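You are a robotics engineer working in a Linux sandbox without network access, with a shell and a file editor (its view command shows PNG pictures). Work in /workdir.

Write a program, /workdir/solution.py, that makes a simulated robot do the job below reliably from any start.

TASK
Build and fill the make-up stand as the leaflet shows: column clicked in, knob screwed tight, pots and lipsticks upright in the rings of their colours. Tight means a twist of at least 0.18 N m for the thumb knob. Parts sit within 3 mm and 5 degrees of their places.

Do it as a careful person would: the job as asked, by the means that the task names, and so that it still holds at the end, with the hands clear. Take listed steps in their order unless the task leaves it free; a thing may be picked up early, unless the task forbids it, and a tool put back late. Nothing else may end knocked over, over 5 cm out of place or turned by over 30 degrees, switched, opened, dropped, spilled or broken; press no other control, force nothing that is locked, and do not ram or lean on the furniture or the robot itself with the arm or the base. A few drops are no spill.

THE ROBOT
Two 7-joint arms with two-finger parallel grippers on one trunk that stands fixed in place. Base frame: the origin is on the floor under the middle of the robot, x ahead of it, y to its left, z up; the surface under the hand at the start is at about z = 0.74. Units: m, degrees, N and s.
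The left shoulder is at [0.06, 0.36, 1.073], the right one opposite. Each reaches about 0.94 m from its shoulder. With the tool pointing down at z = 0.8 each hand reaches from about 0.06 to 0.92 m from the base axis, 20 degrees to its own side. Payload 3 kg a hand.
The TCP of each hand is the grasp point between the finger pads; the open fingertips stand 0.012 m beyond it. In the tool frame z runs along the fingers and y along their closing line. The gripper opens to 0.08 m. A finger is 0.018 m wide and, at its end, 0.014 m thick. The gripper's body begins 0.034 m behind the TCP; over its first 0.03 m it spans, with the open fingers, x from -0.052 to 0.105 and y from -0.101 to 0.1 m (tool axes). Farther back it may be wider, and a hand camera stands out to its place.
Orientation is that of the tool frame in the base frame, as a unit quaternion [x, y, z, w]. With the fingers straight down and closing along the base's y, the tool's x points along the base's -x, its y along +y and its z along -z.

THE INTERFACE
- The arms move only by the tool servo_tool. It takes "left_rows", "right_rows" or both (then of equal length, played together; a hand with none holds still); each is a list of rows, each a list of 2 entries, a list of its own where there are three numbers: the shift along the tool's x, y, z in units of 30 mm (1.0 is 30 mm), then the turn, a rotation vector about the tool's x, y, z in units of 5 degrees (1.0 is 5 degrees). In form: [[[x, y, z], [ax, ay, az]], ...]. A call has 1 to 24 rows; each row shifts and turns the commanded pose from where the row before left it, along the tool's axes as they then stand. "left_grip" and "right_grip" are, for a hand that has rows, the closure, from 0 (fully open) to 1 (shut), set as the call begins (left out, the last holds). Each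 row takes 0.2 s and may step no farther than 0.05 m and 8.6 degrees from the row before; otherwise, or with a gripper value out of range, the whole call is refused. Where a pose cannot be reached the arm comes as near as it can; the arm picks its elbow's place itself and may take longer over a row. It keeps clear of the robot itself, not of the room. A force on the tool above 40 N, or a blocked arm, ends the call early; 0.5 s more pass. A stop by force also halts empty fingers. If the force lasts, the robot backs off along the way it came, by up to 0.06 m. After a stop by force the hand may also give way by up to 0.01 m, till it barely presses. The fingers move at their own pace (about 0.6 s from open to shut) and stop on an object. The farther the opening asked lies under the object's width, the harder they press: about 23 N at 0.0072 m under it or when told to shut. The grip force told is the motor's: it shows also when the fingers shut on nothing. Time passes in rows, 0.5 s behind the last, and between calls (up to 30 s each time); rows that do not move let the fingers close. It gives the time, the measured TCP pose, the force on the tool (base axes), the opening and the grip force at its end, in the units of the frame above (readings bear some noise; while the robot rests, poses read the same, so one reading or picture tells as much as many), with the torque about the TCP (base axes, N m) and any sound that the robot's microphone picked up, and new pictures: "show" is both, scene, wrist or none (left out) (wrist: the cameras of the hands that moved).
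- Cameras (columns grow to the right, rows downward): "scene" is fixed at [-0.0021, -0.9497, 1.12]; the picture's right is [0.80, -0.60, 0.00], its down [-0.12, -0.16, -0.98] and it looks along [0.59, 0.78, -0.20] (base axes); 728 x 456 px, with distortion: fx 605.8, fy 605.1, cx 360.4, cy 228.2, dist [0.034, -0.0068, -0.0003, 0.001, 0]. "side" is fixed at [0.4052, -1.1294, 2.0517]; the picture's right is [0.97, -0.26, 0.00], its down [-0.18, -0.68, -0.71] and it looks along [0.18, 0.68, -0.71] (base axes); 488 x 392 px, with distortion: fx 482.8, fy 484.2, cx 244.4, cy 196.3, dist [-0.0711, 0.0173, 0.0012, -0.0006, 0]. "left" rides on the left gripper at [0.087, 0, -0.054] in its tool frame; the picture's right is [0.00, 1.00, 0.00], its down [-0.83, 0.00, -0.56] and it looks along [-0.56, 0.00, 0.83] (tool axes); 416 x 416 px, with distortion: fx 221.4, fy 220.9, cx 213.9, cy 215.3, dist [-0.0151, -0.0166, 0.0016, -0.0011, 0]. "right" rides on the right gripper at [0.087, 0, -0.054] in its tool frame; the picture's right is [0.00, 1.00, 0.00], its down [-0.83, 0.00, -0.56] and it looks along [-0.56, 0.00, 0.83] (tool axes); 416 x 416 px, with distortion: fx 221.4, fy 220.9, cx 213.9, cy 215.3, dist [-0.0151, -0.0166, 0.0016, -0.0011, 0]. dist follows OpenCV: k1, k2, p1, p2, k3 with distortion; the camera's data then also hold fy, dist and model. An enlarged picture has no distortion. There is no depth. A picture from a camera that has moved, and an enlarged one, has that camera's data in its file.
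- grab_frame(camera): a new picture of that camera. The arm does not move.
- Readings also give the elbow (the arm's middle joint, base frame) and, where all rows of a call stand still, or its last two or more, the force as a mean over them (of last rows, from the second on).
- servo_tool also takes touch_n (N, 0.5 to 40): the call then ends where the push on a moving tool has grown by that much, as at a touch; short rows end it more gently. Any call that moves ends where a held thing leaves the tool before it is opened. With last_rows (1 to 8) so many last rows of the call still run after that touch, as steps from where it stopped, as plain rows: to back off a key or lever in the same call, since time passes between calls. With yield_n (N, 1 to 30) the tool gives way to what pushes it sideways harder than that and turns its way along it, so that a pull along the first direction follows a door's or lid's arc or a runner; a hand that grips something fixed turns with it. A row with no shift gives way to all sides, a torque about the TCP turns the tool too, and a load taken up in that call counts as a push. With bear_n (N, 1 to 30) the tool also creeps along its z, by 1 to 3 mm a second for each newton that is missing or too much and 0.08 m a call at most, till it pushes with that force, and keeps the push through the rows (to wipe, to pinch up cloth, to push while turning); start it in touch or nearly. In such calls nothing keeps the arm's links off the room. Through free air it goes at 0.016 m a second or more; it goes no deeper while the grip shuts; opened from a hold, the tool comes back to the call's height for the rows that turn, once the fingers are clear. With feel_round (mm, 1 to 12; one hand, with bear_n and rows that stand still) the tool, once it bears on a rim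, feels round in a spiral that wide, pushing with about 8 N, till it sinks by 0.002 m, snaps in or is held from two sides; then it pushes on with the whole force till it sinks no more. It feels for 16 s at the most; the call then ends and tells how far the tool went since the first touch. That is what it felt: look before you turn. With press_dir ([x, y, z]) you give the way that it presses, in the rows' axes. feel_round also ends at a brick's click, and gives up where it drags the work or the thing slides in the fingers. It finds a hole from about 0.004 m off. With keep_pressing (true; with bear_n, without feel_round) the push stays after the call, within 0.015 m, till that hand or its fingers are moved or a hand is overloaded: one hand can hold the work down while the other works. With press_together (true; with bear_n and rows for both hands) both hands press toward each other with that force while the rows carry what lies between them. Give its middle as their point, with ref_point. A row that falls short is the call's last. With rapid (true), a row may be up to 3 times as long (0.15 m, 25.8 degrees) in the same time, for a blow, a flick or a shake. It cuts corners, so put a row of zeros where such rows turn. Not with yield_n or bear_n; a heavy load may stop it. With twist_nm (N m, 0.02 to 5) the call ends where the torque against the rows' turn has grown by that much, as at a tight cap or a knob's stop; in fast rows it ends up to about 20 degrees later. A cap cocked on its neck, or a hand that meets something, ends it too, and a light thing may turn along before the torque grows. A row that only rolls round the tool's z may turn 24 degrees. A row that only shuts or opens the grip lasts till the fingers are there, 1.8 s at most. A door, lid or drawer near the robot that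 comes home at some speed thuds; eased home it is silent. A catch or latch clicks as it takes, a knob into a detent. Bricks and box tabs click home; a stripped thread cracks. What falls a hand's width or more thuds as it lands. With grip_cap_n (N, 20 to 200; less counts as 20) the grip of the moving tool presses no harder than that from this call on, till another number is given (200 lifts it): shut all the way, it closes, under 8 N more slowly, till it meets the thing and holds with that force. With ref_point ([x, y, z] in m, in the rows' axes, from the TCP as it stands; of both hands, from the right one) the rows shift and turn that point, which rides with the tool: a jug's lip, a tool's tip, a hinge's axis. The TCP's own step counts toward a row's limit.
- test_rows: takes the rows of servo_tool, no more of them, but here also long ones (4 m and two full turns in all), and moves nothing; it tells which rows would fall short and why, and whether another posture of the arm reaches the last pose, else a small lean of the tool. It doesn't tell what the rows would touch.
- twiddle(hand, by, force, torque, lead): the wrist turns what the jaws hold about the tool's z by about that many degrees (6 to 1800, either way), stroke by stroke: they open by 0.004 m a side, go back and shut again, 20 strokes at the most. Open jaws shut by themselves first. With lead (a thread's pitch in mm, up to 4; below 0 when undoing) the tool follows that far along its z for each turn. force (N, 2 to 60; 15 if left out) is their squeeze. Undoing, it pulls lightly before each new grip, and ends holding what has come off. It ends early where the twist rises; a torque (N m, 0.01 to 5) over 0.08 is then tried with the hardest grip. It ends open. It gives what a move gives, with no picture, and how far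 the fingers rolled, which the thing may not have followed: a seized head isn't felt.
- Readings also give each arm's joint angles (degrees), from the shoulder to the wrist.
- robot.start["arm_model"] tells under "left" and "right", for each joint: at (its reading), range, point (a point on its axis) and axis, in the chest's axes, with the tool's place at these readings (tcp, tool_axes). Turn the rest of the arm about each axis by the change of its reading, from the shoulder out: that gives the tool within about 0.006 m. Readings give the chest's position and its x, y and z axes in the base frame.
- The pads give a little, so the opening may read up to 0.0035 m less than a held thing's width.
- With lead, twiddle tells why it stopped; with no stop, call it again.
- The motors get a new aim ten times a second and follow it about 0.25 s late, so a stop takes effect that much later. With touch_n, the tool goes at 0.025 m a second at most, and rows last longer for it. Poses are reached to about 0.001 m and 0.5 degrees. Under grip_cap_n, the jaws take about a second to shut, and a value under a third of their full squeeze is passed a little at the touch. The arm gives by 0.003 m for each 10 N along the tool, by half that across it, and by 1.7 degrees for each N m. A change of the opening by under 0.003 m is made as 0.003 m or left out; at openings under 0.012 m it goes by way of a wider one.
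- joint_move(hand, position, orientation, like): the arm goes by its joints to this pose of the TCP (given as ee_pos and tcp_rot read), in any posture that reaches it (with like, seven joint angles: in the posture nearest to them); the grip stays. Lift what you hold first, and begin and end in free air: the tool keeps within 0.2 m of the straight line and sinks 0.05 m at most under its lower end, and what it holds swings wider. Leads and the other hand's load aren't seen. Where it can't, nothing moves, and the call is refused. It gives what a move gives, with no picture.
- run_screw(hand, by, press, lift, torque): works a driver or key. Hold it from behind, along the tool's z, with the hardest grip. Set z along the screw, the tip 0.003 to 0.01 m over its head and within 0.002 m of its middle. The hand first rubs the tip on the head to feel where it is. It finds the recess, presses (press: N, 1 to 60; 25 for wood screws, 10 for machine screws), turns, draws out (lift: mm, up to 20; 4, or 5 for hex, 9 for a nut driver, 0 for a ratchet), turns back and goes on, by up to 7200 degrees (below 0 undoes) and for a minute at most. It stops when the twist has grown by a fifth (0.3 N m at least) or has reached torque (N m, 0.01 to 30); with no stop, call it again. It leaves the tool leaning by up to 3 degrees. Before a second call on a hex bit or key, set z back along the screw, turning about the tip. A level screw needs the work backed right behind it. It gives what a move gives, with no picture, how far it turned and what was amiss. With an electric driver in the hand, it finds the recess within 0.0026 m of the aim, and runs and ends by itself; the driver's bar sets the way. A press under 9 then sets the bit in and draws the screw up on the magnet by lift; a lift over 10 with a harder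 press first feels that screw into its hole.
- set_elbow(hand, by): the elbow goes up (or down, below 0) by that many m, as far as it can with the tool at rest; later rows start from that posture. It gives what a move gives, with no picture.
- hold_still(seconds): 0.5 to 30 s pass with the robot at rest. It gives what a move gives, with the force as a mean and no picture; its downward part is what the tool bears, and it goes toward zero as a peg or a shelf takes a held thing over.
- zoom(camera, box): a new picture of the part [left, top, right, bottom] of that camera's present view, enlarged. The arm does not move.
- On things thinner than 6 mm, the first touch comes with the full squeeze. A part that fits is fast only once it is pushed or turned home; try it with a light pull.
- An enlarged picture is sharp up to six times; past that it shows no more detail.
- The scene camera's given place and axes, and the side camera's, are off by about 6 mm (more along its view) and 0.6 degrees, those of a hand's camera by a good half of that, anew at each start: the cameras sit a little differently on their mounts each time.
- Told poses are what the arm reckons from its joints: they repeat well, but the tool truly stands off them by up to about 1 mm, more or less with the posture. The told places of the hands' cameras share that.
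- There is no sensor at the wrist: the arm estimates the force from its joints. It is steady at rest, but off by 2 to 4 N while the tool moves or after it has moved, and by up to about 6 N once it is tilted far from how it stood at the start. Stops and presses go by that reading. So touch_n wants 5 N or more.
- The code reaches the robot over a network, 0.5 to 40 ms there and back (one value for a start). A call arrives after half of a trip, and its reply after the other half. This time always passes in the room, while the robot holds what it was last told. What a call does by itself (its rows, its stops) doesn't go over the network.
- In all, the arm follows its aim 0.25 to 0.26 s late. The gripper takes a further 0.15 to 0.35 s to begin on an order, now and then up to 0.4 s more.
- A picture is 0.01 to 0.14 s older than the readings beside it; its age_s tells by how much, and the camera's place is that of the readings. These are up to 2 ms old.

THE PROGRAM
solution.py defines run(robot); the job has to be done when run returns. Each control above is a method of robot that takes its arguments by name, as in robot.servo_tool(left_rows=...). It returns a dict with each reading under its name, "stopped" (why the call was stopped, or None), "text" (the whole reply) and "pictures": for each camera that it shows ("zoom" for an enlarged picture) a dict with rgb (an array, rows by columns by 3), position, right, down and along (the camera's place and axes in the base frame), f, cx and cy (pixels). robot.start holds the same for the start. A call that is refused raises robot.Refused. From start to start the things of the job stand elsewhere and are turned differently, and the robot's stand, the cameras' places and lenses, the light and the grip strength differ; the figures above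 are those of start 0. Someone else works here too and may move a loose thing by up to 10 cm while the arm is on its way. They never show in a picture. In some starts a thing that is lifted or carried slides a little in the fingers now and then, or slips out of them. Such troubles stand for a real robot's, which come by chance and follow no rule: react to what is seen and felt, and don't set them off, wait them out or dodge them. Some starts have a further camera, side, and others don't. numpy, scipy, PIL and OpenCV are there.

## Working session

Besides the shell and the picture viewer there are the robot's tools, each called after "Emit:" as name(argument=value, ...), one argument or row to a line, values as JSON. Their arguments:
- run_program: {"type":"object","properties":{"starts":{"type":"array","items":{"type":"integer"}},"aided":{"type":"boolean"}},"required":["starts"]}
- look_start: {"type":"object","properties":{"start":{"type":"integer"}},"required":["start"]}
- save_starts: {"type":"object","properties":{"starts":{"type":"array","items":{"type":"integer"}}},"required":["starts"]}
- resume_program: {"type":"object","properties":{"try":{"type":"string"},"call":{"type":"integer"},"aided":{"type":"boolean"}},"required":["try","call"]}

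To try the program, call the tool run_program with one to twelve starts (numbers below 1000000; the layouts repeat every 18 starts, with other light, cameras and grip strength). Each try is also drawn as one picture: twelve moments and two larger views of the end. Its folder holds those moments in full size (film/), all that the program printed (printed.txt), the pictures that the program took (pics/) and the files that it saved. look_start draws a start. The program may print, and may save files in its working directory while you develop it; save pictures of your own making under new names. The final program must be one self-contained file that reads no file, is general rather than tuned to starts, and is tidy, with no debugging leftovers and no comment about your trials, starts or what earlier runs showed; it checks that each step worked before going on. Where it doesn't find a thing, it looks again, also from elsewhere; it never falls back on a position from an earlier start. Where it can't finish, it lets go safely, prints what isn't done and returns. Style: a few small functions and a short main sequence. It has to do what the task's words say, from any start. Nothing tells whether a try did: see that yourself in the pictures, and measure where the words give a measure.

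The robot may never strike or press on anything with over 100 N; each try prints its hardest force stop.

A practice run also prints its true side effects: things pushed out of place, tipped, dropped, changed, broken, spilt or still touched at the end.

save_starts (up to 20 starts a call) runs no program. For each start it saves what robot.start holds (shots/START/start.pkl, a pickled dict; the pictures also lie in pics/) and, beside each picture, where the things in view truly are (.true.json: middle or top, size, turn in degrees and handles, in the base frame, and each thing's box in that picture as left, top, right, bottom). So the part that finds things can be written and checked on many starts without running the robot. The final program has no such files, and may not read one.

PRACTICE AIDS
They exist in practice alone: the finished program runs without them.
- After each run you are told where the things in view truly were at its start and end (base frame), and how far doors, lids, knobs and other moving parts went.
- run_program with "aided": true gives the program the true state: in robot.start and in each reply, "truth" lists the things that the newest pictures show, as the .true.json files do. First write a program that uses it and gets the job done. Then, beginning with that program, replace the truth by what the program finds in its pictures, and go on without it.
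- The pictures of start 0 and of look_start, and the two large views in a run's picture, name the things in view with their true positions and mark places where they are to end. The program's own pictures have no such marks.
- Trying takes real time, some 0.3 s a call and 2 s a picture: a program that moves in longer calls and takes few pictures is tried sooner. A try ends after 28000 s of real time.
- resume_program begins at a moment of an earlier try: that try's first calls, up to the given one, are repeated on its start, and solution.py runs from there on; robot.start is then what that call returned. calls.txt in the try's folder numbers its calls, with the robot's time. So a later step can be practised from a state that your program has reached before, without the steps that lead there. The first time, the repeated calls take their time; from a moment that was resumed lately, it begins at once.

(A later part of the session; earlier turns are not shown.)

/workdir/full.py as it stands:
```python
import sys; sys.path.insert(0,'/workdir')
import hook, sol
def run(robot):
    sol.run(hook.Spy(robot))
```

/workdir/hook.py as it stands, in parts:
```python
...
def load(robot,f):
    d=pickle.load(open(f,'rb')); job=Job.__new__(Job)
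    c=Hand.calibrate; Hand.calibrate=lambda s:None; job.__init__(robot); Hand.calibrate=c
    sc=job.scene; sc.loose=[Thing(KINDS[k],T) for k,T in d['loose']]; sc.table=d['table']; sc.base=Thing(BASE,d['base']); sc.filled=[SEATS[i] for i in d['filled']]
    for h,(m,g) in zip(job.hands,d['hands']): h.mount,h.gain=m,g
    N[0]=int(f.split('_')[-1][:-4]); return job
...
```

Emit:
run_program(
  starts=[252,258],
)

```text
start 252: the program ran to its end; ended at 1073 s after 554 calls; force stops 0; side effects: none; picture: runs/032_start252/film.png
truly, at the start (base frame, m): stand base middle [0.762, 0.107, 0.759], turned -173.0 degrees; pink balm pot middle [0.772, -0.184, 0.765], turned -20.0 degrees; green balm pot middle [0.861, -0.065, 0.758], turned 52.0 degrees; pink balm pot middle [0.928, -0.285, 0.758], turned -140.0 degrees; green balm pot middle [0.759, -0.305, 0.765], turned 122.0 degrees; bamboo divider middle [0.681, 0.5, 0.782], turned 5.0 degrees; bamboo divider middle [0.687, 0.442, 0.782], turned 5.0 degrees; bamboo divider middle [0.692, 0.384, 0.782], turned 5.0 degrees; bamboo divider middle [0.698, 0.326, 0.782], turned 5.0 degrees; upper deck middle [0.82, 0.474, 0.762], turned -85.0 degrees; red-cased lipstick middle [0.713, -0.176, 0.783], turned -159.0 degrees; purple-cased lipstick middle [0.582, -0.174, 0.776], turned -23.0 degrees; orange-cased lipstick middle [0.772, -0.122, 0.783], turned 71.0 degrees; red-cased lipstick middle [0.585, -0.225, 0.776], turned -112.0 degrees; purple-cased lipstick middle [0.574, -0.135, 0.776], turned -162.0 degrees; orange-cased lipstick middle [0.824, -0.237, 0.783], turned -19.0 degrees
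truly, at the end (base frame, m): stand base middle [0.65, 0.017, 0.759], turned 148.0 degrees; pink balm pot middle [0.705, 0.03, 0.776], turned 70.0 degrees; green balm pot middle [0.664, -0.039, 0.776], turned 96.0 degrees; pink balm pot middle [0.594, 0.004, 0.776], turned -141.0 degrees; green balm pot middle [0.637, 0.073, 0.776], turned -165.0 degrees; bamboo divider middle [0.694, -0.01, 0.793], turned -32.0 degrees; bamboo divider middle [0.607, 0.043, 0.793], turned -31.0 degrees; bamboo divider middle [0.624, -0.027, 0.793], turned 59.0 degrees; bamboo divider middle [0.676, 0.06, 0.793], turned -121.0 degrees; upper deck middle [0.65, 0.016, 0.858], turned -31.0 degrees; red-cased lipstick middle [0.609, 0.043, 0.886], turned -11.0 degrees; purple-cased lipstick middle [0.607, -0.006, 0.886], turned -99.0 degrees; orange-cased lipstick middle [0.652, 0.065, 0.886], turned -155.0 degrees; red-cased lipstick middle [0.693, -0.009, 0.886], turned -9.0 degrees; purple-cased lipstick middle [0.694, 0.04, 0.886], turned 46.0 degrees; orange-cased lipstick middle [0.649, -0.033, 0.886], turned 70.0 degrees
Looking again: the green pot has slipped out of the fingers.
The stand is built and filled.

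start 258: the program ran to its end; ended at 1643 s after 818 calls; force stops 0; side effects: none; picture: runs/032_start258/film.png
truly, at the start (base frame, m): stand base middle [0.707, 0.004, 0.759], turned 133.0 degrees; pink balm pot middle [0.82, -0.254, 0.765], turned 101.0 degrees; green balm pot middle [0.911, -0.285, 0.758], turned -93.0 degrees; pink balm pot middle [0.832, -0.385, 0.765], turned -74.0 degrees; green balm pot middle [0.741, -0.331, 0.765], turned -124.0 degrees; bamboo divider middle [0.64, 0.41, 0.782], turned -1.0 degrees; bamboo divider middle [0.639, 0.352, 0.782], turned -1.0 degrees; bamboo divider middle [0.638, 0.294, 0.782], turned -1.0 degrees; bamboo divider middle [0.637, 0.236, 0.782], turned -1.0 degrees; upper deck middle [0.775, 0.369, 0.762], turned -91.0 degrees; red-cased lipstick middle [0.589, -0.234, 0.776], turned -171.0 degrees; purple-cased lipstick middle [0.684, -0.281, 0.783], turned -105.0 degrees; orange-cased lipstick middle [0.57, -0.326, 0.776], turned -24.0 degrees; red-cased lipstick middle [0.587, -0.377, 0.776], turned -14.0 degrees; purple-cased lipstick middle [0.705, -0.24, 0.783], turned -90.0 degrees; orange-cased lipstick middle [0.725, -0.392, 0.783], turned 41.0 degrees
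truly, at the end (base frame, m): stand base middle [0.647, -0.003, 0.759], turned 146.0 degrees; pink balm pot middle [0.703, 0.008, 0.776], turned 81.0 degrees; green balm pot middle [0.658, -0.059, 0.776], turned 23.0 degrees; pink balm pot middle [0.591, -0.013, 0.776], turned -78.0 degrees; green balm pot middle [0.637, 0.053, 0.776], turned -98.0 degrees; bamboo divider middle [0.676, 0.039, 0.793], turned -124.0 degrees; bamboo divider middle [0.604, 0.025, 0.793], turned -34.0 degrees; bamboo divider middle [0.618, -0.045, 0.793], turned 56.0 degrees; bamboo divider middle [0.689, -0.032, 0.793], turned 146.0 degrees; upper deck middle [0.647, -0.003, 0.858], turned -34.0 degrees; red-cased lipstick middle [0.688, -0.032, 0.886], turned -23.0 degrees; purple-cased lipstick middle [0.603, -0.024, 0.886], turned -79.0 degrees; orange-cased lipstick middle [0.651, 0.045, 0.886], turned -32.0 degrees; red-cased lipstick middle [0.607, 0.024, 0.886], turned 71.0 degrees; purple-cased lipstick middle [0.691, 0.018, 0.886], turned -34.0 degrees; orange-cased lipstick middle [0.644, -0.053, 0.886], turned 72.0 degrees
Looking again: the fingers missed the pink pot.
Looking again: the orange lipstick has slipped out of the fingers.
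Looking again: the orange lipstick has slipped out of the fingers.
Looking again: something is in the way to the orange lipstick.
Looking again: the orange lipstick has slipped out of the fingers.
The stand is built and filled.
```

```bash
cd /workdir; ls runs/032_start258 | head; ls runs/032_start258/pics | wc -l; grep -n "left the tool\|leant" runs/032_start258/calls.txt | cut -c1-250 | head; sed -n 660,664p runs/032_start258/calls.txt | cut -c1-250
```

```text
calls.txt
film
film.png
pics
printed.txt
solution.py
364
660 1351.1 s servo_tool
661 1353.3 s servo_tool
662 1356.2 s servo_tool
663 1356.3 s zoom
664 1357.3 s servo_tool
```

View /workdir/runs/032_start258/film.png

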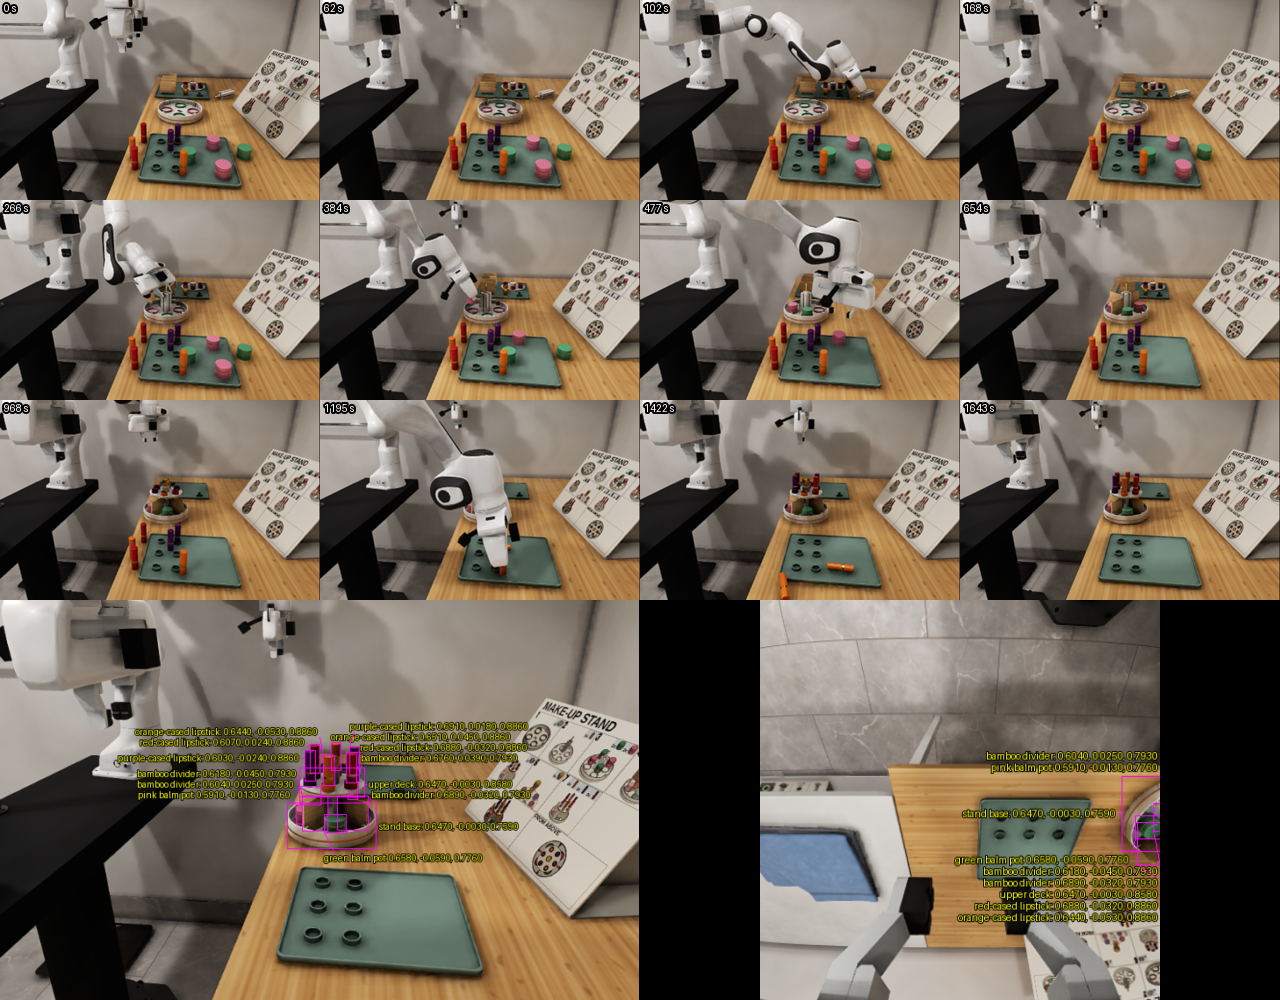

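```bash
cd /workdir/runs/032_start258; ls pics | tail -3; cat pics/$(ls pics | grep json | tail -1) | head -c 600; echo; ls film; python3 - <<'EOF'
import json,glob
T={int(l.split()[0]):l.split()[1] for l in open('calls.txt') if l.split()[0].isdigit()}
for f in sorted(glob.glob('pics/*.json'))[-75:]:
    d=json.load(open(f)); print(f[5:-5],[round(x*1000) for x in d['position']],[round(x,2) for x in d['along']],end=' | ')
EOF
```

```text
859_zoom.png
867_zoom.json
867_zoom.png
{"position": [0.6461, -0.0259, 1.0624], "right": [-0.9976, 0.0694, 0.0013], "down": [0.0661, 0.9461, 0.317], "along": [0.0208, 0.3163, -0.9484], "f": 391.8, "cx": 209.9, "cy": 299.8, "age_s": 0.04}
00_0s.png
01_62s.png
02_102s.png
03_168s.png
04_266s.png
05_384s.png
06_477s.png
07_654s.png
08_968s.png
09_1195s.png
10_1422s.png
11_1643s.png
525_zoom [502, -235, 924] [0.56, -0.0, -0.83] | 534_zoom [760, -80, 1002] [-0.46, 0.31, -0.83] | 538_zoom [761, -82, 988] [-0.46, 0.31, -0.83] | 539_zoom [761, -82, 989] [-0.46, 0.31, -0.83] | 547_zoom [761, -81, 1041] [-0.47, 0.31, -0.83] | 551_zoom [609, -326, 931] [0.49, 0.28, -0.83] | 558_zoom [555, -97, 999] [0.32, 0.46, -0.83] | 562_zoom [555, -98, 987] [0.31, 0.47, -0.83] | 563_zoom [555, -98, 987] [0.31, 0.47, -0.83] | 572_zoom [554, -98, 1033] [0.32, 0.47, -0.83] | 575_zoom [618, -243, 930] [0.56, 0.01, -0.83] | 582_zoom [642, -57, 1000] [0.32, 0.47, -0.83] | 586_zoom [643, -54, 988] [0.31, 0.46, -0.83] | 587_zoom [643, -54, 988] [0.31, 0.46, -0.83] | 595_zoom [642, -55, 1035] [0.31, 0.46, -0.83] | 599_zoom [500, -327, 944] [0.33, 0.0, -0.94] | 617_zoom [535, 70, 1103] [0.56, 0.0, -0.83] | 618_zoom [535, 70, 1103] [0.56, 0.0, -0.83] | 619_zoom [535, 70, 1103] [0.56, 0.0, -0.83] | 621_zoom [594, 262, 1102] [0.57, 0.0, -0.82] | 623_zoom [555, 431, 1103] [0.56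, 0.0, -0.83] | 628_zoom [534, -52, 1105] [0.56, -0.0, -0.83] | 629_zoom [534, -52, 1105] [0.56, -0.0, -0.83] | 630_zoom [534, -52, 1105] [0.56, -0.0, -0.83] | 632_zoom [593, -242, 1102] [0.56, 0.0, -0.83] | 634_zoom [554, -412, 1104] [0.56, 0.0, -0.83] | 639_zoom [629, -395, 917] [0.76, -0.0, -0.65] | 655_zoom [593, 31, 1103] [0.56, 0.0, -0.83] | 656_zoom [593, 31, 1103] [0.56, 0.0, -0.83] | 657_zoom [593, 31, 1103] [0.56, 0.0, -0.83] | 659_zoom [656, 222, 1103] [0.56, -0.01, -0.83] | 661_zoom [614, 390, 1104] [0.56, 0.0, -0.83] | 666_zoom [594, -92, 1103] [0.56, -0.0, -0.83] | 667_zoom [594, -92, 1103] [0.56, -0.0, -0.83] | 668_zoom [594, -92, 1103] [0.56, -0.0, -0.83] | 670_zoom [654, -282, 1104] [0.56, 0.0, -0.83] | 672_zoom [613, -450, 1104] [0.56, -0.01, -0.83] | 678_zoom [604, -268, 897] [0.56, -0.04, -0.83] | 692_zoom [575, 110, 1104] [0.56, -0.0, -0.83] | 693_zoom [575, 110, 1104] [0.56, -0.0, -0.83] | 694_zoom [575, 110, 1104] [0.56, -0.0, -0.83] | 696_zoom [634, 300, 1103] [0.56, 0.0, -0.83] | 698_zoom [594, 471, 1102] [0.56, 0.0, -0.83] | 703_zoom [573, -11, 1103] [0.56, -0.01, -0.83] | 704_zoom [573, -11, 1103] [0.56, -0.01, -0.83] | 705_zoom [573, -11, 1103] [0.56, -0.01, -0.83] | 707_zoom [634, -202, 1103] [0.56, 0.0, -0.83] | 709_zoom [594, -372, 1104] [0.56, 0.0, -0.83] | 715_zoom [648, -271, 898] [0.56, -0.05, -0.83] | 732_zoom [629, -492, 946] [0.21, -0.17, -0.96] | 750_zoom [534, 71, 1104] [0.56, 0.0, -0.83] | 751_zoom [534, 71, 1104] [0.56, 0.0, -0.83] | 753_zoom [534, 71, 1103] [0.56, 0.0, -0.83] | 757_zoom [595, 259, 1103] [0.56, 0.0, -0.83] | 759_zoom [555, 432, 1102] [0.56, -0.0, -0.83] | 766_zoom [532, -51, 1104] [0.56, 0.0, -0.83] | 767_zoom [532, -51, 1104] [0.56, 0.0, -0.83] | 768_zoom [532, -51, 1104] [0.56, 0.0, -0.83] | 770_zoom [594, -242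, 1104] [0.56, 0.0, -0.83] | 772_zoom [553, -411, 1105] [0.56, -0.0, -0.83] | 778_zoom [768, -375, 952] [0.17, -0.02, -0.99] | 787_zoom [770, -212, 810] [0.26, 0.95, -0.17] | 798_zoom [800, -199, 901] [-0.0, 0.76, -0.65] | 805_zoom [634, -149, 978] [0.06, 0.75, -0.66] | 809_zoom [636, -151, 965] [0.06, 0.75, -0.66] | 810_zoom [637, -152, 965] [0.06, 0.75, -0.66] | 818_zoom [637, -151, 1028] [0.06, 0.76, -0.65] | 825_zoom [629, -454, 939] [-0.12, 0.25, -0.96] | 828_zoom [595, -345, 853] [0.3, -0.82, -0.49] | 838_zoom [864, -506, 933] [0.22, -0.22, -0.95] | 846_zoom [910, -551, 956] [-0.23, 0.23, -0.95] | 854_zoom [646, -26, 1033] [0.03, 0.32, -0.95] | 858_zoom [646, -26, 1019] [0.03, 0.33, -0.94] | 859_zoom [646, -26, 1019] [0.03, 0.33, -0.94] | 867_zoom [646, -26, 1062] [0.02, 0.32, -0.95] | 
```

```bash
cd /workdir; cp -r src src_032; cp full.py solution.py; cat tr.py
```

```text
# short account of logs: troubles with what led to them
import sys,glob,re
n=int(sys.argv[2]) if len(sys.argv)>2 else 0
for d in sorted(glob.glob('runs/%s*'%sys.argv[1]),key=lambda d:int(d.split('start')[1])):
    L=open(d+'/log.txt').read().split('\n'); s=int(d.split('start')[1]); g=''
    try: last=open(d+'/printed.txt').read().strip().split('\n')[-1][:90]
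    except: last='?'
    print('==',s,'L%d'%(s%18),'grasps',sum('GRASP' in l for l in L),'feel',sum('feel_=' in l for l in L),last)
    for i,l in enumerate(L):
        if 'GRASP' in l: g=l
        if 'leant' in l or 'blocked' in l or 'a force' in l: print('   !!',l[:190])
        if 'TROUBLE' in l:
            print('  ',re.sub(r' (cost|dir|cam|reach) \S+','',g)[:70].replace('GRASP ',''),'->',re.sub(' elbow y 0.[34].*','',l.replace('TROUBLE ',''))[:110])
            for k in range(max(0,i-n),i): print('        ',L[k][:170])
```

Emit:
run_program(
  starts=[253,254,255,256,259,261,262,263,264,265],
)

```text
start 253: the program ran to its end; ended at 1327 s after 639 calls; force stops 0; side effects: none; picture: runs/033_start253/film.png
truly, at the start (base frame, m): stand base middle [0.783, 0.086, 0.759], turned 155.0 degrees; pink balm pot middle [0.753, -0.145, 0.765], turned 117.0 degrees; green balm pot middle [0.917, -0.125, 0.758], turned 18.0 degrees; pink balm pot middle [0.828, -0.284, 0.765], turned -75.0 degrees; green balm pot middle [0.763, -0.272, 0.765], turned 11.0 degrees; bamboo divider middle [0.63, 0.496, 0.782], turned 7.0 degrees; bamboo divider middle [0.637, 0.439, 0.782], turned 7.0 degrees; bamboo divider middle [0.644, 0.381, 0.782], turned 7.0 degrees; bamboo divider middle [0.65, 0.323, 0.782], turned 7.0 degrees; upper deck middle [0.769, 0.474, 0.762], turned -83.0 degrees; red-cased lipstick middle [0.637, -0.232, 0.783], turned -166.0 degrees; purple-cased lipstick middle [0.67, -0.118, 0.783], turned -170.0 degrees; orange-cased lipstick middle [0.701, -0.277, 0.783], turned -91.0 degrees; red-cased lipstick middle [0.815, -0.15, 0.783], turned -55.0 degrees; purple-cased lipstick middle [0.684, -0.17, 0.783], turned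 91.0 degrees; orange-cased lipstick middle [0.575, -0.233, 0.776], turned 175.0 degrees
truly, at the end (base frame, m): stand base middle [0.652, 0.019, 0.759], turned 139.0 degrees; pink balm pot middle [0.596, 0.016, 0.776], turned 124.0 degrees; green balm pot middle [0.655, -0.037, 0.776], turned 111.0 degrees; pink balm pot middle [0.709, 0.023, 0.776], turned -161.0 degrees; green balm pot middle [0.649, 0.076, 0.776], turned 165.0 degrees; bamboo divider middle [0.69, -0.014, 0.793], turned 139.0 degrees; bamboo divider middle [0.685, 0.058, 0.793], turned -131.0 degrees; bamboo divider middle [0.618, -0.019, 0.793], turned 49.0 degrees; bamboo divider middle [0.613, 0.053, 0.793], turned -42.0 degrees; upper deck middle [0.652, 0.019, 0.858], turned -41.0 degrees; red-cased lipstick middle [0.616, 0.051, 0.886], turned -28.0 degrees; purple-cased lipstick middle [0.606, 0.003, 0.886], turned 164.0 degrees; orange-cased lipstick middle [0.662, 0.067, 0.886], turned -12.0 degrees; red-cased lipstick middle [0.689, -0.013, 0.886], turned 83.0 degrees; purple-cased lipstick middle [0.698, 0.035, 0.886], turned -90.0 degrees; orange-cased lipstick middle [0.643, -0.029, 0.886], turned -76.0 degrees
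The stand is built and filled.

start 254: the program ran to its end; ended at 1248 s after 638 calls; force stops 0; side effects: none; picture: runs/033_start254/film.png
truly, at the start (base frame, m): stand base middle [0.77, 0.12, 0.759], turned 125.0 degrees; pink balm pot middle [0.788, -0.122, 0.765], turned -89.0 degrees; green balm pot middle [0.929, -0.202, 0.758], turned 124.0 degrees; pink balm pot middle [0.93, -0.285, 0.758], turned -25.0 degrees; green balm pot middle [0.803, -0.212, 0.765], turned 77.0 degrees; bamboo divider middle [0.698, 0.514, 0.782], turned 2.0 degrees; bamboo divider middle [0.7, 0.456, 0.782], turned 2.0 degrees; bamboo divider middle [0.702, 0.398, 0.782], turned 2.0 degrees; bamboo divider middle [0.704, 0.34, 0.782], turned 2.0 degrees; upper deck middle [0.835, 0.48, 0.762], turned -88.0 degrees; red-cased lipstick middle [0.572, -0.179, 0.776], turned 75.0 degrees; purple-cased lipstick middle [0.582, -0.263, 0.776], turned -112.0 degrees; orange-cased lipstick middle [0.688, -0.175, 0.783], turned -88.0 degrees; red-cased lipstick middle [0.638, -0.256, 0.783], turned 177.0 degrees; purple-cased lipstick middle [0.671, -0.127, 0.783], turned 7.0 degrees; orange-cased lipstick middle [0.587, -0.136, 0.776], turned 9.0 degrees
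truly, at the end (base frame, m): stand base middle [0.65, 0.011, 0.759], turned 146.0 degrees; pink balm pot middle [0.595, 0.001, 0.776], turned -109.0 degrees; green balm pot middle [0.66, -0.045, 0.776], turned -120.0 degrees; pink balm pot middle [0.706, 0.021, 0.776], turned 105.0 degrees; green balm pot middle [0.64, 0.066, 0.776], turned -148.0 degrees; bamboo divider middle [0.693, -0.018, 0.793], turned -34.0 degrees; bamboo divider middle [0.679, 0.053, 0.793], turned -124.0 degrees; bamboo divider middle [0.622, -0.031, 0.793], turned 56.0 degrees; bamboo divider middle [0.608, 0.04, 0.793], turned -34.0 degrees; upper deck middle [0.65, 0.011, 0.858], turned -34.0 degrees; red-cased lipstick middle [0.691, -0.017, 0.886], turned 27.0 degrees; purple-cased lipstick middle [0.606, -0.011, 0.886], turned -57.0 degrees; orange-cased lipstick middle [0.654, 0.06, 0.886], turned 5.0 degrees; red-cased lipstick middle [0.61, 0.038, 0.886], turned -37.0 degrees; purple-cased lipstick middle [0.694, 0.031, 0.886], turned -11.0 degrees; orange-cased lipstick middle [0.647, -0.038, 0.886], turned 79.0 degrees
Looking again: the knob does not get tight.
Looking again: the orange lipstick has slipped out of the fingers.
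The stand is built and filled.

start 255: the program ran to its end; ended at 1290 s after 628 calls; force stops 1, the hardest at 40 N; side effects: none; picture: runs/033_start255/film.png
truly, at the start (base frame, m): stand base middle [0.712, 0.107, 0.759], turned 54.0 degrees; pink balm pot middle [0.748, -0.116, 0.765], turned -146.0 degrees; green balm pot middle [0.922, -0.143, 0.758], turned 77.0 degrees; pink balm pot middle [0.832, -0.285, 0.765], turned -74.0 degrees; green balm pot middle [0.811, -0.21, 0.765], turned -144.0 degrees; bamboo divider middle [0.632, 0.487, 0.782], turned -2.0 degrees; bamboo divider middle [0.63, 0.429, 0.782], turned -2.0 degrees; bamboo divider middle [0.629, 0.371, 0.782], turned -2.0 degrees; bamboo divider middle [0.627, 0.313, 0.782], turned -2.0 degrees; upper deck middle [0.767, 0.443, 0.762], turned -92.0 degrees; red-cased lipstick middle [0.585, -0.192, 0.776], turned 51.0 degrees; purple-cased lipstick middle [0.59, -0.144, 0.776], turned 165.0 degrees; orange-cased lipstick middle [0.705, -0.28, 0.783], turned -90.0 degrees; red-cased lipstick middle [0.58, -0.246, 0.776], turned -159.0 degrees; purple-cased lipstick middle [0.897, -0.289, 0.776], turned 87.0 degrees; orange-cased lipstick middle [0.77, -0.296, 0.783], turned 121.0 degrees
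truly, at the end (base frame, m): stand base middle [0.647, 0.009, 0.759], turned 59.0 degrees; pink balm pot middle [0.632, 0.064, 0.776], turned -14.0 degrees; green balm pot middle [0.701, 0.024, 0.776], turned -133.0 degrees; pink balm pot middle [0.66, -0.046, 0.776], turned -165.0 degrees; green balm pot middle [0.592, -0.004, 0.776], turned -70.0 degrees; bamboo divider middle [0.603, 0.035, 0.793], turned -30.0 degrees; bamboo divider middle [0.673, 0.053, 0.793], turned -121.0 degrees; bamboo divider middle [0.621, -0.034, 0.793], turned 59.0 degrees; bamboo divider middle [0.691, -0.017, 0.793], turned -31.0 degrees; upper deck middle [0.647, 0.01, 0.858], turned -122.0 degrees; red-cased lipstick middle [0.673, 0.051, 0.886], turned 65.0 degrees; purple-cased lipstick middle [0.67, -0.033, 0.886], turned 88.0 degrees; orange-cased lipstick middle [0.696, 0.008, 0.886], turned -91.0 degrees; red-cased lipstick middle [0.621, -0.032, 0.886], turned -131.0 degrees; purple-cased lipstick middle [0.623, 0.053, 0.886], turned 40.0 degrees; orange-cased lipstick middle [0.598, 0.012, 0.886], turned 90.0 degrees
Looking again: the deck has slipped out of the fingers.
The stand is built and filled.

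start 256: the program ran to its end; ended at 1145 s after 586 calls; force stops 0; side effects: none; picture: runs/033_start256/film.png
truly, at the start (base frame, m): stand base middle [0.756, 0.163, 0.759], turned -1.0 degrees; pink balm pot middle [0.78, -0.085, 0.765], turned -120.0 degrees; green balm pot middle [0.926, -0.22, 0.758], turned 152.0 degrees; pink balm pot middle [0.832, -0.235, 0.765], turned -74.0 degrees; green balm pot middle [0.805, -0.158, 0.765], turned 139.0 degrees; bamboo divider middle [0.652, 0.546, 0.782], turned 0.0 degrees; bamboo divider middle [0.653, 0.488, 0.782], turned 0.0 degrees; bamboo divider middle [0.653, 0.43, 0.782], turned 0.0 degrees; bamboo divider middle [0.653, 0.372, 0.782], turned 0.0 degrees; upper deck middle [0.789, 0.508, 0.762], turned -90.0 degrees; red-cased lipstick middle [0.763, -0.249, 0.783], turned -98.0 degrees; purple-cased lipstick middle [0.671, -0.099, 0.783], turned -145.0 degrees; orange-cased lipstick middle [0.573, -0.232, 0.776], turned 41.0 degrees; red-cased lipstick middle [0.621, -0.22, 0.783], turned -93.0 degrees; purple-cased lipstick middle [0.572, -0.114, 0.776], turned 40.0 degrees; orange-cased lipstick middle [0.716, -0.208, 0.783], turned -149.0 degrees
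truly, at the end (base frame, m): stand base middle [0.653, 0.072, 0.759], turned -36.0 degrees; pink balm pot middle [0.597, 0.062, 0.776], turned -20.0 degrees; green balm pot middle [0.663, 0.016, 0.776], turned -102.0 degrees; pink balm pot middle [0.709, 0.082, 0.776], turned -79.0 degrees; green balm pot middle [0.643, 0.128, 0.776], turned 119.0 degrees; bamboo divider middle [0.611, 0.102, 0.793], turned -35.0 degrees; bamboo divider middle [0.682, 0.114, 0.793], turned -125.0 degrees; bamboo divider middle [0.623, 0.031, 0.793], turned 54.0 degrees; bamboo divider middle [0.694, 0.042, 0.793], turned -36.0 degrees; upper deck middle [0.653, 0.072, 0.858], turned -35.0 degrees; red-cased lipstick middle [0.614, 0.1, 0.886], turned 47.0 degrees; purple-cased lipstick middle [0.609, 0.052, 0.886], turned -152.0 degrees; orange-cased lipstick middle [0.649, 0.024, 0.886], turned 126.0 degrees; red-cased lipstick middle [0.694, 0.043, 0.886], turned 51.0 degrees; purple-cased lipstick middle [0.698, 0.093, 0.886], turned -101.0 degrees; orange-cased lipstick middle [0.658, 0.12, 0.886], turned -64.0 degrees
Looking again: something is in the way to the divider.
The stand is built and filled.

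start 259: the program ran to its end; ended at 1977 s after 941 calls; force stops 0; side effects: stand divider0 on the floor; picture: runs/033_start259/film.png
truly, at the start (base frame, m): stand base middle [0.77, 0.045, 0.759], turned -90.0 degrees; pink balm pot middle [0.641, -0.297, 0.765], turned 162.0 degrees; green balm pot middle [0.871, -0.095, 0.758], turned -20.0 degrees; pink balm pot middle [0.804, -0.355, 0.765], turned 33.0 degrees; green balm pot middle [0.793, -0.198, 0.765], turned 173.0 degrees; bamboo divider middle [0.689, 0.47, 0.782], turned 9.0 degrees; bamboo divider middle [0.699, 0.413, 0.782], turned 9.0 degrees; bamboo divider middle [0.708, 0.356, 0.782], turned 9.0 degrees; bamboo divider middle [0.718, 0.298, 0.782], turned 9.0 degrees; upper deck middle [0.83, 0.454, 0.762], turned -81.0 degrees; red-cased lipstick middle [0.747, -0.334, 0.783], turned 57.0 degrees; purple-cased lipstick middle [0.573, -0.223, 0.776], turned 152.0 degrees; orange-cased lipstick middle [0.637, -0.217, 0.783], turned 153.0 degrees; red-cased lipstick middle [0.632, -0.166, 0.783], turned -147.0 degrees; purple-cased lipstick middle [0.571, -0.289, 0.776], turned 126.0 degrees; orange-cased lipstick middle [0.696, -0.301, 0.783], turned 134.0 degrees
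truly, at the end (base frame, m): stand base middle [0.648, 0.001, 0.759], turned -122.0 degrees; pink balm pot middle [0.634, 0.056, 0.776], turned 100.0 degrees; green balm pot middle [0.591, -0.012, 0.776], turned -67.0 degrees; pink balm pot middle [0.66, -0.054, 0.776], turned -2.0 degrees; green balm pot middle [0.703, 0.014, 0.776], turned 156.0 degrees; bamboo divider middle [0.478, 0.205, 0.002], turned -75.0 degrees; bamboo divider middle [0.621, -0.043, 0.793], turned 58.0 degrees; bamboo divider middle [0.674, 0.045, 0.793], turned -122.0 degrees; bamboo divider middle [0.605, 0.028, 0.793], turned -32.0 degrees; upper deck middle [0.83, 0.45, 0.762], turned -81.0 degrees; red-cased lipstick middle [0.747, -0.334, 0.783], turned 57.0 degrees; purple-cased lipstick middle [0.573, -0.223, 0.776], turned 152.0 degrees; orange-cased lipstick middle [0.637, -0.217, 0.783], turned 153.0 degrees; red-cased lipstick middle [0.632, -0.166, 0.783], turned -147.0 degrees; purple-cased lipstick middle [0.571, -0.289, 0.776], turned 126.0 degrees; orange-cased lipstick middle [0.696, -0.301, 0.783], turned 134.0 degrees
Looking again: something is in the way to the column.
Looking again: the pink pot has slipped out of the fingers.
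Looking again: the divider has shifted in the fingers.
Looking again: the divider has slipped out of the fingers.
Looking again: the left hand did not get there.
Looking again: the fingers missed the divider.
Looking again: the divider is not to be seen.
Looking again: the divider is out of reach.
Looking again: the divider is not to be seen.
Looking again: the divider is out of reach.
Looking again: the divider is not to be seen.
Looking again: the divider is out of reach.
Looking again: the fingers missed the divider.
Looking again: the divider is not to be seen.
Looking again: the divider is not to be seen.
Not done: divider, deck, knob, red lipstick, purple lipstick, orange lipstick, red lipstick, purple lipstick, orange lipstick.

start 261: the program ran to its end; ended at 1439 s after 639 calls; force stops 0; side effects: none; picture: runs/033_start261/film.png
truly, at the start (base frame, m): stand base middle [0.697, 0.163, 0.759], turned -104.0 degrees; pink balm pot middle [0.574, -0.075, 0.758], turned 147.0 degrees; green balm pot middle [0.834, 0.006, 0.758], turned -18.0 degrees; pink balm pot middle [0.832, -0.235, 0.765], turned -74.0 degrees; green balm pot middle [0.744, -0.175, 0.765], turned 104.0 degrees; bamboo divider middle [0.662, 0.537, 0.782], turned 0.0 degrees; bamboo divider middle [0.662, 0.479, 0.782], turned 0.0 degrees; bamboo divider middle [0.662, 0.421, 0.782], turned 0.0 degrees; bamboo divider middle [0.662, 0.363, 0.782], turned 0.0 degrees; upper deck middle [0.798, 0.498, 0.762], turned -90.0 degrees; red-cased lipstick middle [0.583, -0.179, 0.776], turned 154.0 degrees; purple-cased lipstick middle [0.65, -0.09, 0.783], turned -90.0 degrees; orange-cased lipstick middle [0.585, -0.259, 0.776], turned -54.0 degrees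; red-cased lipstick middle [0.711, -0.255, 0.783], turned 49.0 degrees; purple-cased lipstick middle [0.705, -0.09, 0.783], turned -90.0 degrees; orange-cased lipstick middle [0.747, -0.121, 0.783], turned -45.0 degrees
truly, at the end (base frame, m): stand base middle [0.645, 0.067, 0.759], turned -123.0 degrees; pink balm pot middle [0.633, 0.123, 0.776], turned 70.0 degrees; green balm pot middle [0.933, -0.006, 0.758], turned -19.0 degrees; pink balm pot middle [0.657, 0.012, 0.776], turned -167.0 degrees; green balm pot middle [0.589, 0.055, 0.776], turned 85.0 degrees; bamboo divider middle [0.648, 0.541, 0.782], turned -2.0 degrees; bamboo divider middle [0.647, 0.484, 0.782], turned -2.0 degrees; bamboo divider middle [0.645, 0.426, 0.782], turned -2.0 degrees; bamboo divider middle [0.644, 0.368, 0.782], turned -2.0 degrees; upper deck middle [0.782, 0.497, 0.762], turned -92.0 degrees; red-cased lipstick middle [0.583, -0.179, 0.776], turned 154.0 degrees; purple-cased lipstick middle [0.65, -0.09, 0.783], turned -90.0 degrees; orange-cased lipstick middle [0.585, -0.259, 0.776], turned -54.0 degrees; red-cased lipstick middle [0.711, -0.255, 0.783], turned 49.0 degrees; purple-cased lipstick middle [0.705, -0.09, 0.783], turned -90.0 degrees; orange-cased lipstick middle [0.747, -0.121, 0.783], turned -45.0 degrees
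Looking again: the column cannot be taken as its seat needs.
Looking again: the fingers missed the green pot.
Looking again: the green pot is out of reach.
Looking again: the green pot is out of reach.
Looking again: the green pot is out of reach.
Looking again: the green pot is out of reach.
Looking again: the green pot is out of reach.
Looking again: the green pot is out of reach.
Looking again: the green pot is out of reach.
Looking again: the green pot is out of reach.
Not done: green pot, divider, divider, divider, divider, deck, knob, red lipstick, purple lipstick, orange lipstick, red lipstick, purple lipstick, orange lipstick.

start 262: the program ran to its end; ended at 1693 s after 811 calls; force stops 0; side effects: none; picture: runs/033_start262/film.png
truly, at the start (base frame, m): stand base middle [0.759, 0.023, 0.759], turned 29.0 degrees; pink balm pot middle [0.812, -0.2, 0.765], turned -159.0 degrees; green balm pot middle [0.933, -0.169, 0.758], turned 113.0 degrees; pink balm pot middle [0.92, -0.339, 0.758], turned -131.0 degrees; green balm pot middle [0.806, -0.338, 0.765], turned 72.0 degrees; bamboo divider middle [0.623, 0.434, 0.782], turned 0.0 degrees; bamboo divider middle [0.624, 0.376, 0.782], turned 0.0 degrees; bamboo divider middle [0.624, 0.318, 0.782], turned 0.0 degrees; bamboo divider middle [0.624, 0.26, 0.782], turned 0.0 degrees; upper deck middle [0.76, 0.395, 0.762], turned -90.0 degrees; red-cased lipstick middle [0.672, -0.279, 0.783], turned 120.0 degrees; purple-cased lipstick middle [0.583, -0.34, 0.776], turned 70.0 degrees; orange-cased lipstick middle [0.732, -0.203, 0.783], turned -13.0 degrees; red-cased lipstick middle [0.646, -0.355, 0.783], turned 107.0 degrees; purple-cased lipstick middle [0.582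, -0.183, 0.776], turned 39.0 degrees; orange-cased lipstick middle [0.742, -0.244, 0.783], turned 167.0 degrees
truly, at the end (base frame, m): stand base middle [0.646, -0.002, 0.759], turned 55.0 degrees; pink balm pot middle [0.637, 0.053, 0.776], turned -90.0 degrees; green balm pot middle [0.591, -0.012, 0.776], turned 108.0 degrees; pink balm pot middle [0.655, -0.059, 0.776], turned -47.0 degrees; green balm pot middle [0.702, 0.008, 0.776], turned -8.0 degrees; bamboo divider middle [0.687, -0.032, 0.793], turned -36.0 degrees; bamboo divider middle [0.616, -0.045, 0.793], turned 55.0 degrees; bamboo divider middle [0.604, 0.027, 0.793], turned -35.0 degrees; bamboo divider middle [0.676, 0.039, 0.793], turned -125.0 degrees; upper deck middle [0.646, -0.002, 0.858], turned -125.0 degrees; red-cased lipstick middle [0.674, 0.037, 0.886], turned 176.0 degrees; purple-cased lipstick middle [0.667, -0.047, 0.886], turned -160.0 degrees; orange-cased lipstick middle [0.597, 0.002, 0.886], turned 87.0 degrees; red-cased lipstick middle [0.617, -0.043, 0.886], turned 161.0 degrees; purple-cased lipstick middle [0.626, 0.042, 0.886], turned -11.0 degrees; orange-cased lipstick middle [0.694, -0.007, 0.886], turned 163.0 degrees
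Looking again: the green pot is out of reach.
Looking again: the green pot is out of reach.
Looking again: the green pot is out of reach.
Looking again: the green pot is out of reach.
Looking again: the green pot is out of reach.
Looking again: the green pot is out of reach.
The stand is built and filled.

start 263: the program ran to its end; ended at 1068 s after 540 calls; force stops 0; side effects: none; picture: runs/033_start263/film.png
truly, at the start (base frame, m): stand base middle [0.688, 0.123, 0.759], turned 100.0 degrees; pink balm pot middle [0.812, -0.09, 0.765], turned -171.0 degrees; green balm pot middle [0.927, -0.166, 0.758], turned 152.0 degrees; pink balm pot middle [0.928, -0.25, 0.758], turned -20.0 degrees; green balm pot middle [0.775, -0.188, 0.765], turned -51.0 degrees; bamboo divider middle [0.711, 0.562, 0.782], turned -1.0 degrees; bamboo divider middle [0.71, 0.504, 0.782], turned -1.0 degrees; bamboo divider middle [0.71, 0.446, 0.782], turned -1.0 degrees; bamboo divider middle [0.709, 0.388, 0.782], turned -1.0 degrees; upper deck middle [0.847, 0.521, 0.762], turned -91.0 degrees; red-cased lipstick middle [0.652, -0.254, 0.783], turned 113.0 degrees; purple-cased lipstick middle [0.579, -0.083, 0.776], turned 88.0 degrees; orange-cased lipstick middle [0.762, -0.078, 0.783], turned 112.0 degrees; red-cased lipstick middle [0.62, -0.206, 0.783], turned 100.0 degrees; purple-cased lipstick middle [0.715, -0.131, 0.783], turned -120.0 degrees; orange-cased lipstick middle [0.589, -0.25, 0.776], turned -61.0 degrees
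truly, at the end (base frame, m): stand base middle [0.646, 0.068, 0.759], turned 58.0 degrees; pink balm pot middle [0.634, 0.123, 0.776], turned 172.0 degrees; green balm pot middle [0.702, 0.08, 0.776], turned 1.0 degrees; pink balm pot middle [0.66, 0.012, 0.776], turned 68.0 degrees; green balm pot middle [0.591, 0.055, 0.776], turned 23.0 degrees; bamboo divider middle [0.62, 0.025, 0.793], turned 58.0 degrees; bamboo divider middle [0.602, 0.095, 0.793], turned -32.0 degrees; bamboo divider middle [0.69, 0.041, 0.793], turned 148.0 degrees; bamboo divider middle [0.674, 0.111, 0.793], turned -122.0 degrees; upper deck middle [0.647, 0.068, 0.858], turned -121.0 degrees; red-cased lipstick middle [0.672, 0.109, 0.886], turned -174.0 degrees; purple-cased lipstick middle [0.623, 0.111, 0.886], turned 28.0 degrees; orange-cased lipstick middle [0.597, 0.069, 0.886], turned 66.0 degrees; red-cased lipstick middle [0.621, 0.026, 0.886], turned 98.0 degrees; purple-cased lipstick middle [0.67, 0.025, 0.886], turned -152.0 degrees; orange-cased lipstick middle [0.696, 0.066, 0.886], turned 146.0 degrees
The stand is built and filled.

start 264: the program ran to its end; ended at 1538 s after 816 calls; force stops 0; side effects: none; picture: runs/033_start264/film.png
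truly, at the start (base frame, m): stand base middle [0.72, -0.04, 0.759], turned 66.0 degrees; pink balm pot middle [0.58, -0.252, 0.758], turned 69.0 degrees; green balm pot middle [0.936, -0.197, 0.758], turned 148.0 degrees; pink balm pot middle [0.801, -0.376, 0.765], turned 70.0 degrees; green balm pot middle [0.574, -0.326, 0.758], turned 72.0 degrees; bamboo divider middle [0.681, 0.411, 0.782], turned 3.0 degrees; bamboo divider middle [0.684, 0.353, 0.782], turned 3.0 degrees; bamboo divider middle [0.687, 0.295, 0.782], turned 3.0 degrees; bamboo divider middle [0.69, 0.238, 0.782], turned 3.0 degrees; upper deck middle [0.819, 0.38, 0.762], turned -87.0 degrees; red-cased lipstick middle [0.729, -0.318, 0.783], turned 151.0 degrees; purple-cased lipstick middle [0.65, -0.24, 0.783], turned -90.0 degrees; orange-cased lipstick middle [0.699, -0.28, 0.783], turned 5.0 degrees; red-cased lipstick middle [0.746, -0.357, 0.783], turned -56.0 degrees; purple-cased lipstick middle [0.587, -0.391, 0.776], turned -131.0 degrees; orange-cased lipstick middle [0.662, -0.275, 0.783], turned 10.0 degrees
truly, at the end (base frame, m): stand base middle [0.643, -0.019, 0.759], turned 67.0 degrees; pink balm pot middle [0.664, -0.071, 0.776], turned -134.0 degrees; green balm pot middle [0.696, 0.003, 0.776], turned -38.0 degrees; pink balm pot middle [0.621, 0.034, 0.776], turned 137.0 degrees; green balm pot middle [0.59, -0.041, 0.776], turned 139.0 degrees; bamboo divider middle [0.596, 0.001, 0.793], turned -23.0 degrees; bamboo divider middle [0.663, 0.028, 0.793], turned -113.0 degrees; bamboo divider middle [0.69, -0.038, 0.793], turned -23.0 degrees; bamboo divider middle [0.623, -0.067, 0.793], turned 67.0 degrees; upper deck middle [0.643, -0.019, 0.858], turned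 -113.0 degrees; red-cased lipstick middle [0.624, -0.065, 0.886], turned 120.0 degrees; purple-cased lipstick middle [0.614, 0.02, 0.886], turned -39.0 degrees; orange-cased lipstick middle [0.692, -0.014, 0.886], turned 165.0 degrees; red-cased lipstick middle [0.662, 0.026, 0.886], turned -64.0 degrees; purple-cased lipstick middle [1.005, 0.19, 0.75], turned 2.0 degrees; orange-cased lipstick middle [0.595, -0.025, 0.886], turned -162.0 degrees
Looking again: the purple lipstick has slipped out of the fingers.
Looking again: the purple lipstick is not where it was.
Looking again: the purple lipstick is out of reach.
Looking again: the purple lipstick is out of reach.
Looking again: the purple lipstick is out of reach.
Looking again: the purple lipstick is out of reach.
Looking again: the purple lipstick is out of reach.
Looking again: the purple lipstick is out of reach.
Looking again: the purple lipstick is out of reach.
Looking again: the purple lipstick is out of reach.
Not done: purple lipstick.

start 265: the program ran to its end; ended at 1224 s after 597 calls; force stops 0; side effects: none; picture: runs/033_start265/film.png
truly, at the start (base frame, m): stand base middle [0.738, 0.073, 0.759], turned 7.0 degrees; pink balm pot middle [0.798, -0.131, 0.765], turned -121.0 degrees; green balm pot middle [0.921, -0.242, 0.758], turned -67.0 degrees; pink balm pot middle [0.832, -0.285, 0.765], turned -74.0 degrees; green balm pot middle [0.775, -0.238, 0.765], turned -51.0 degrees; bamboo divider middle [0.651, 0.508, 0.782], turned -3.0 degrees; bamboo divider middle [0.648, 0.45, 0.782], turned -3.0 degrees; bamboo divider middle [0.645, 0.392, 0.782], turned -3.0 degrees; bamboo divider middle [0.642, 0.334, 0.782], turned -3.0 degrees; upper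 deck middle [0.785, 0.463, 0.762], turned -93.0 degrees; red-cased lipstick middle [0.897, -0.305, 0.776], turned -130.0 degrees; purple-cased lipstick middle [0.572, -0.211, 0.776], turned 95.0 degrees; orange-cased lipstick middle [0.685, -0.305, 0.783], turned -136.0 degrees; red-cased lipstick middle [0.65, -0.249, 0.783], turned -126.0 degrees; purple-cased lipstick middle [0.696, -0.249, 0.783], turned -169.0 degrees; orange-cased lipstick middle [0.657, -0.175, 0.783], turned 166.0 degrees
truly, at the end (base frame, m): stand base middle [0.646, 0.018, 0.759], turned -32.0 degrees; pink balm pot middle [0.701, 0.031, 0.776], turned 162.0 degrees; green balm pot middle [0.658, -0.037, 0.776], turned 52.0 degrees; pink balm pot middle [0.591, 0.005, 0.776], turned -45.0 degrees; green balm pot middle [0.633, 0.073, 0.776], turned -128.0 degrees; bamboo divider middle [0.618, -0.027, 0.793], turned 58.0 degrees; bamboo divider middle [0.602, 0.045, 0.793], turned -32.0 degrees; bamboo divider middle [0.673, 0.061, 0.793], turned -122.0 degrees; bamboo divider middle [0.689, -0.009, 0.793], turned 148.0 degrees; upper deck middle [0.646, 0.018, 0.858], turned -32.0 degrees; red-cased lipstick middle [0.605, 0.044, 0.886], turned -133.0 degrees; purple-cased lipstick middle [0.603, -0.005, 0.886], turned 94.0 degrees; orange-cased lipstick middle [0.648, 0.066, 0.886], turned -33.0 degrees; red-cased lipstick middle [0.688, -0.008, 0.886], turned -156.0 degrees; purple-cased lipstick middle [0.689, 0.04, 0.886], turned -156.0 degrees; orange-cased lipstick middle [0.645, -0.031, 0.886], turned -105.0 degrees
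The stand is built and filled.
```

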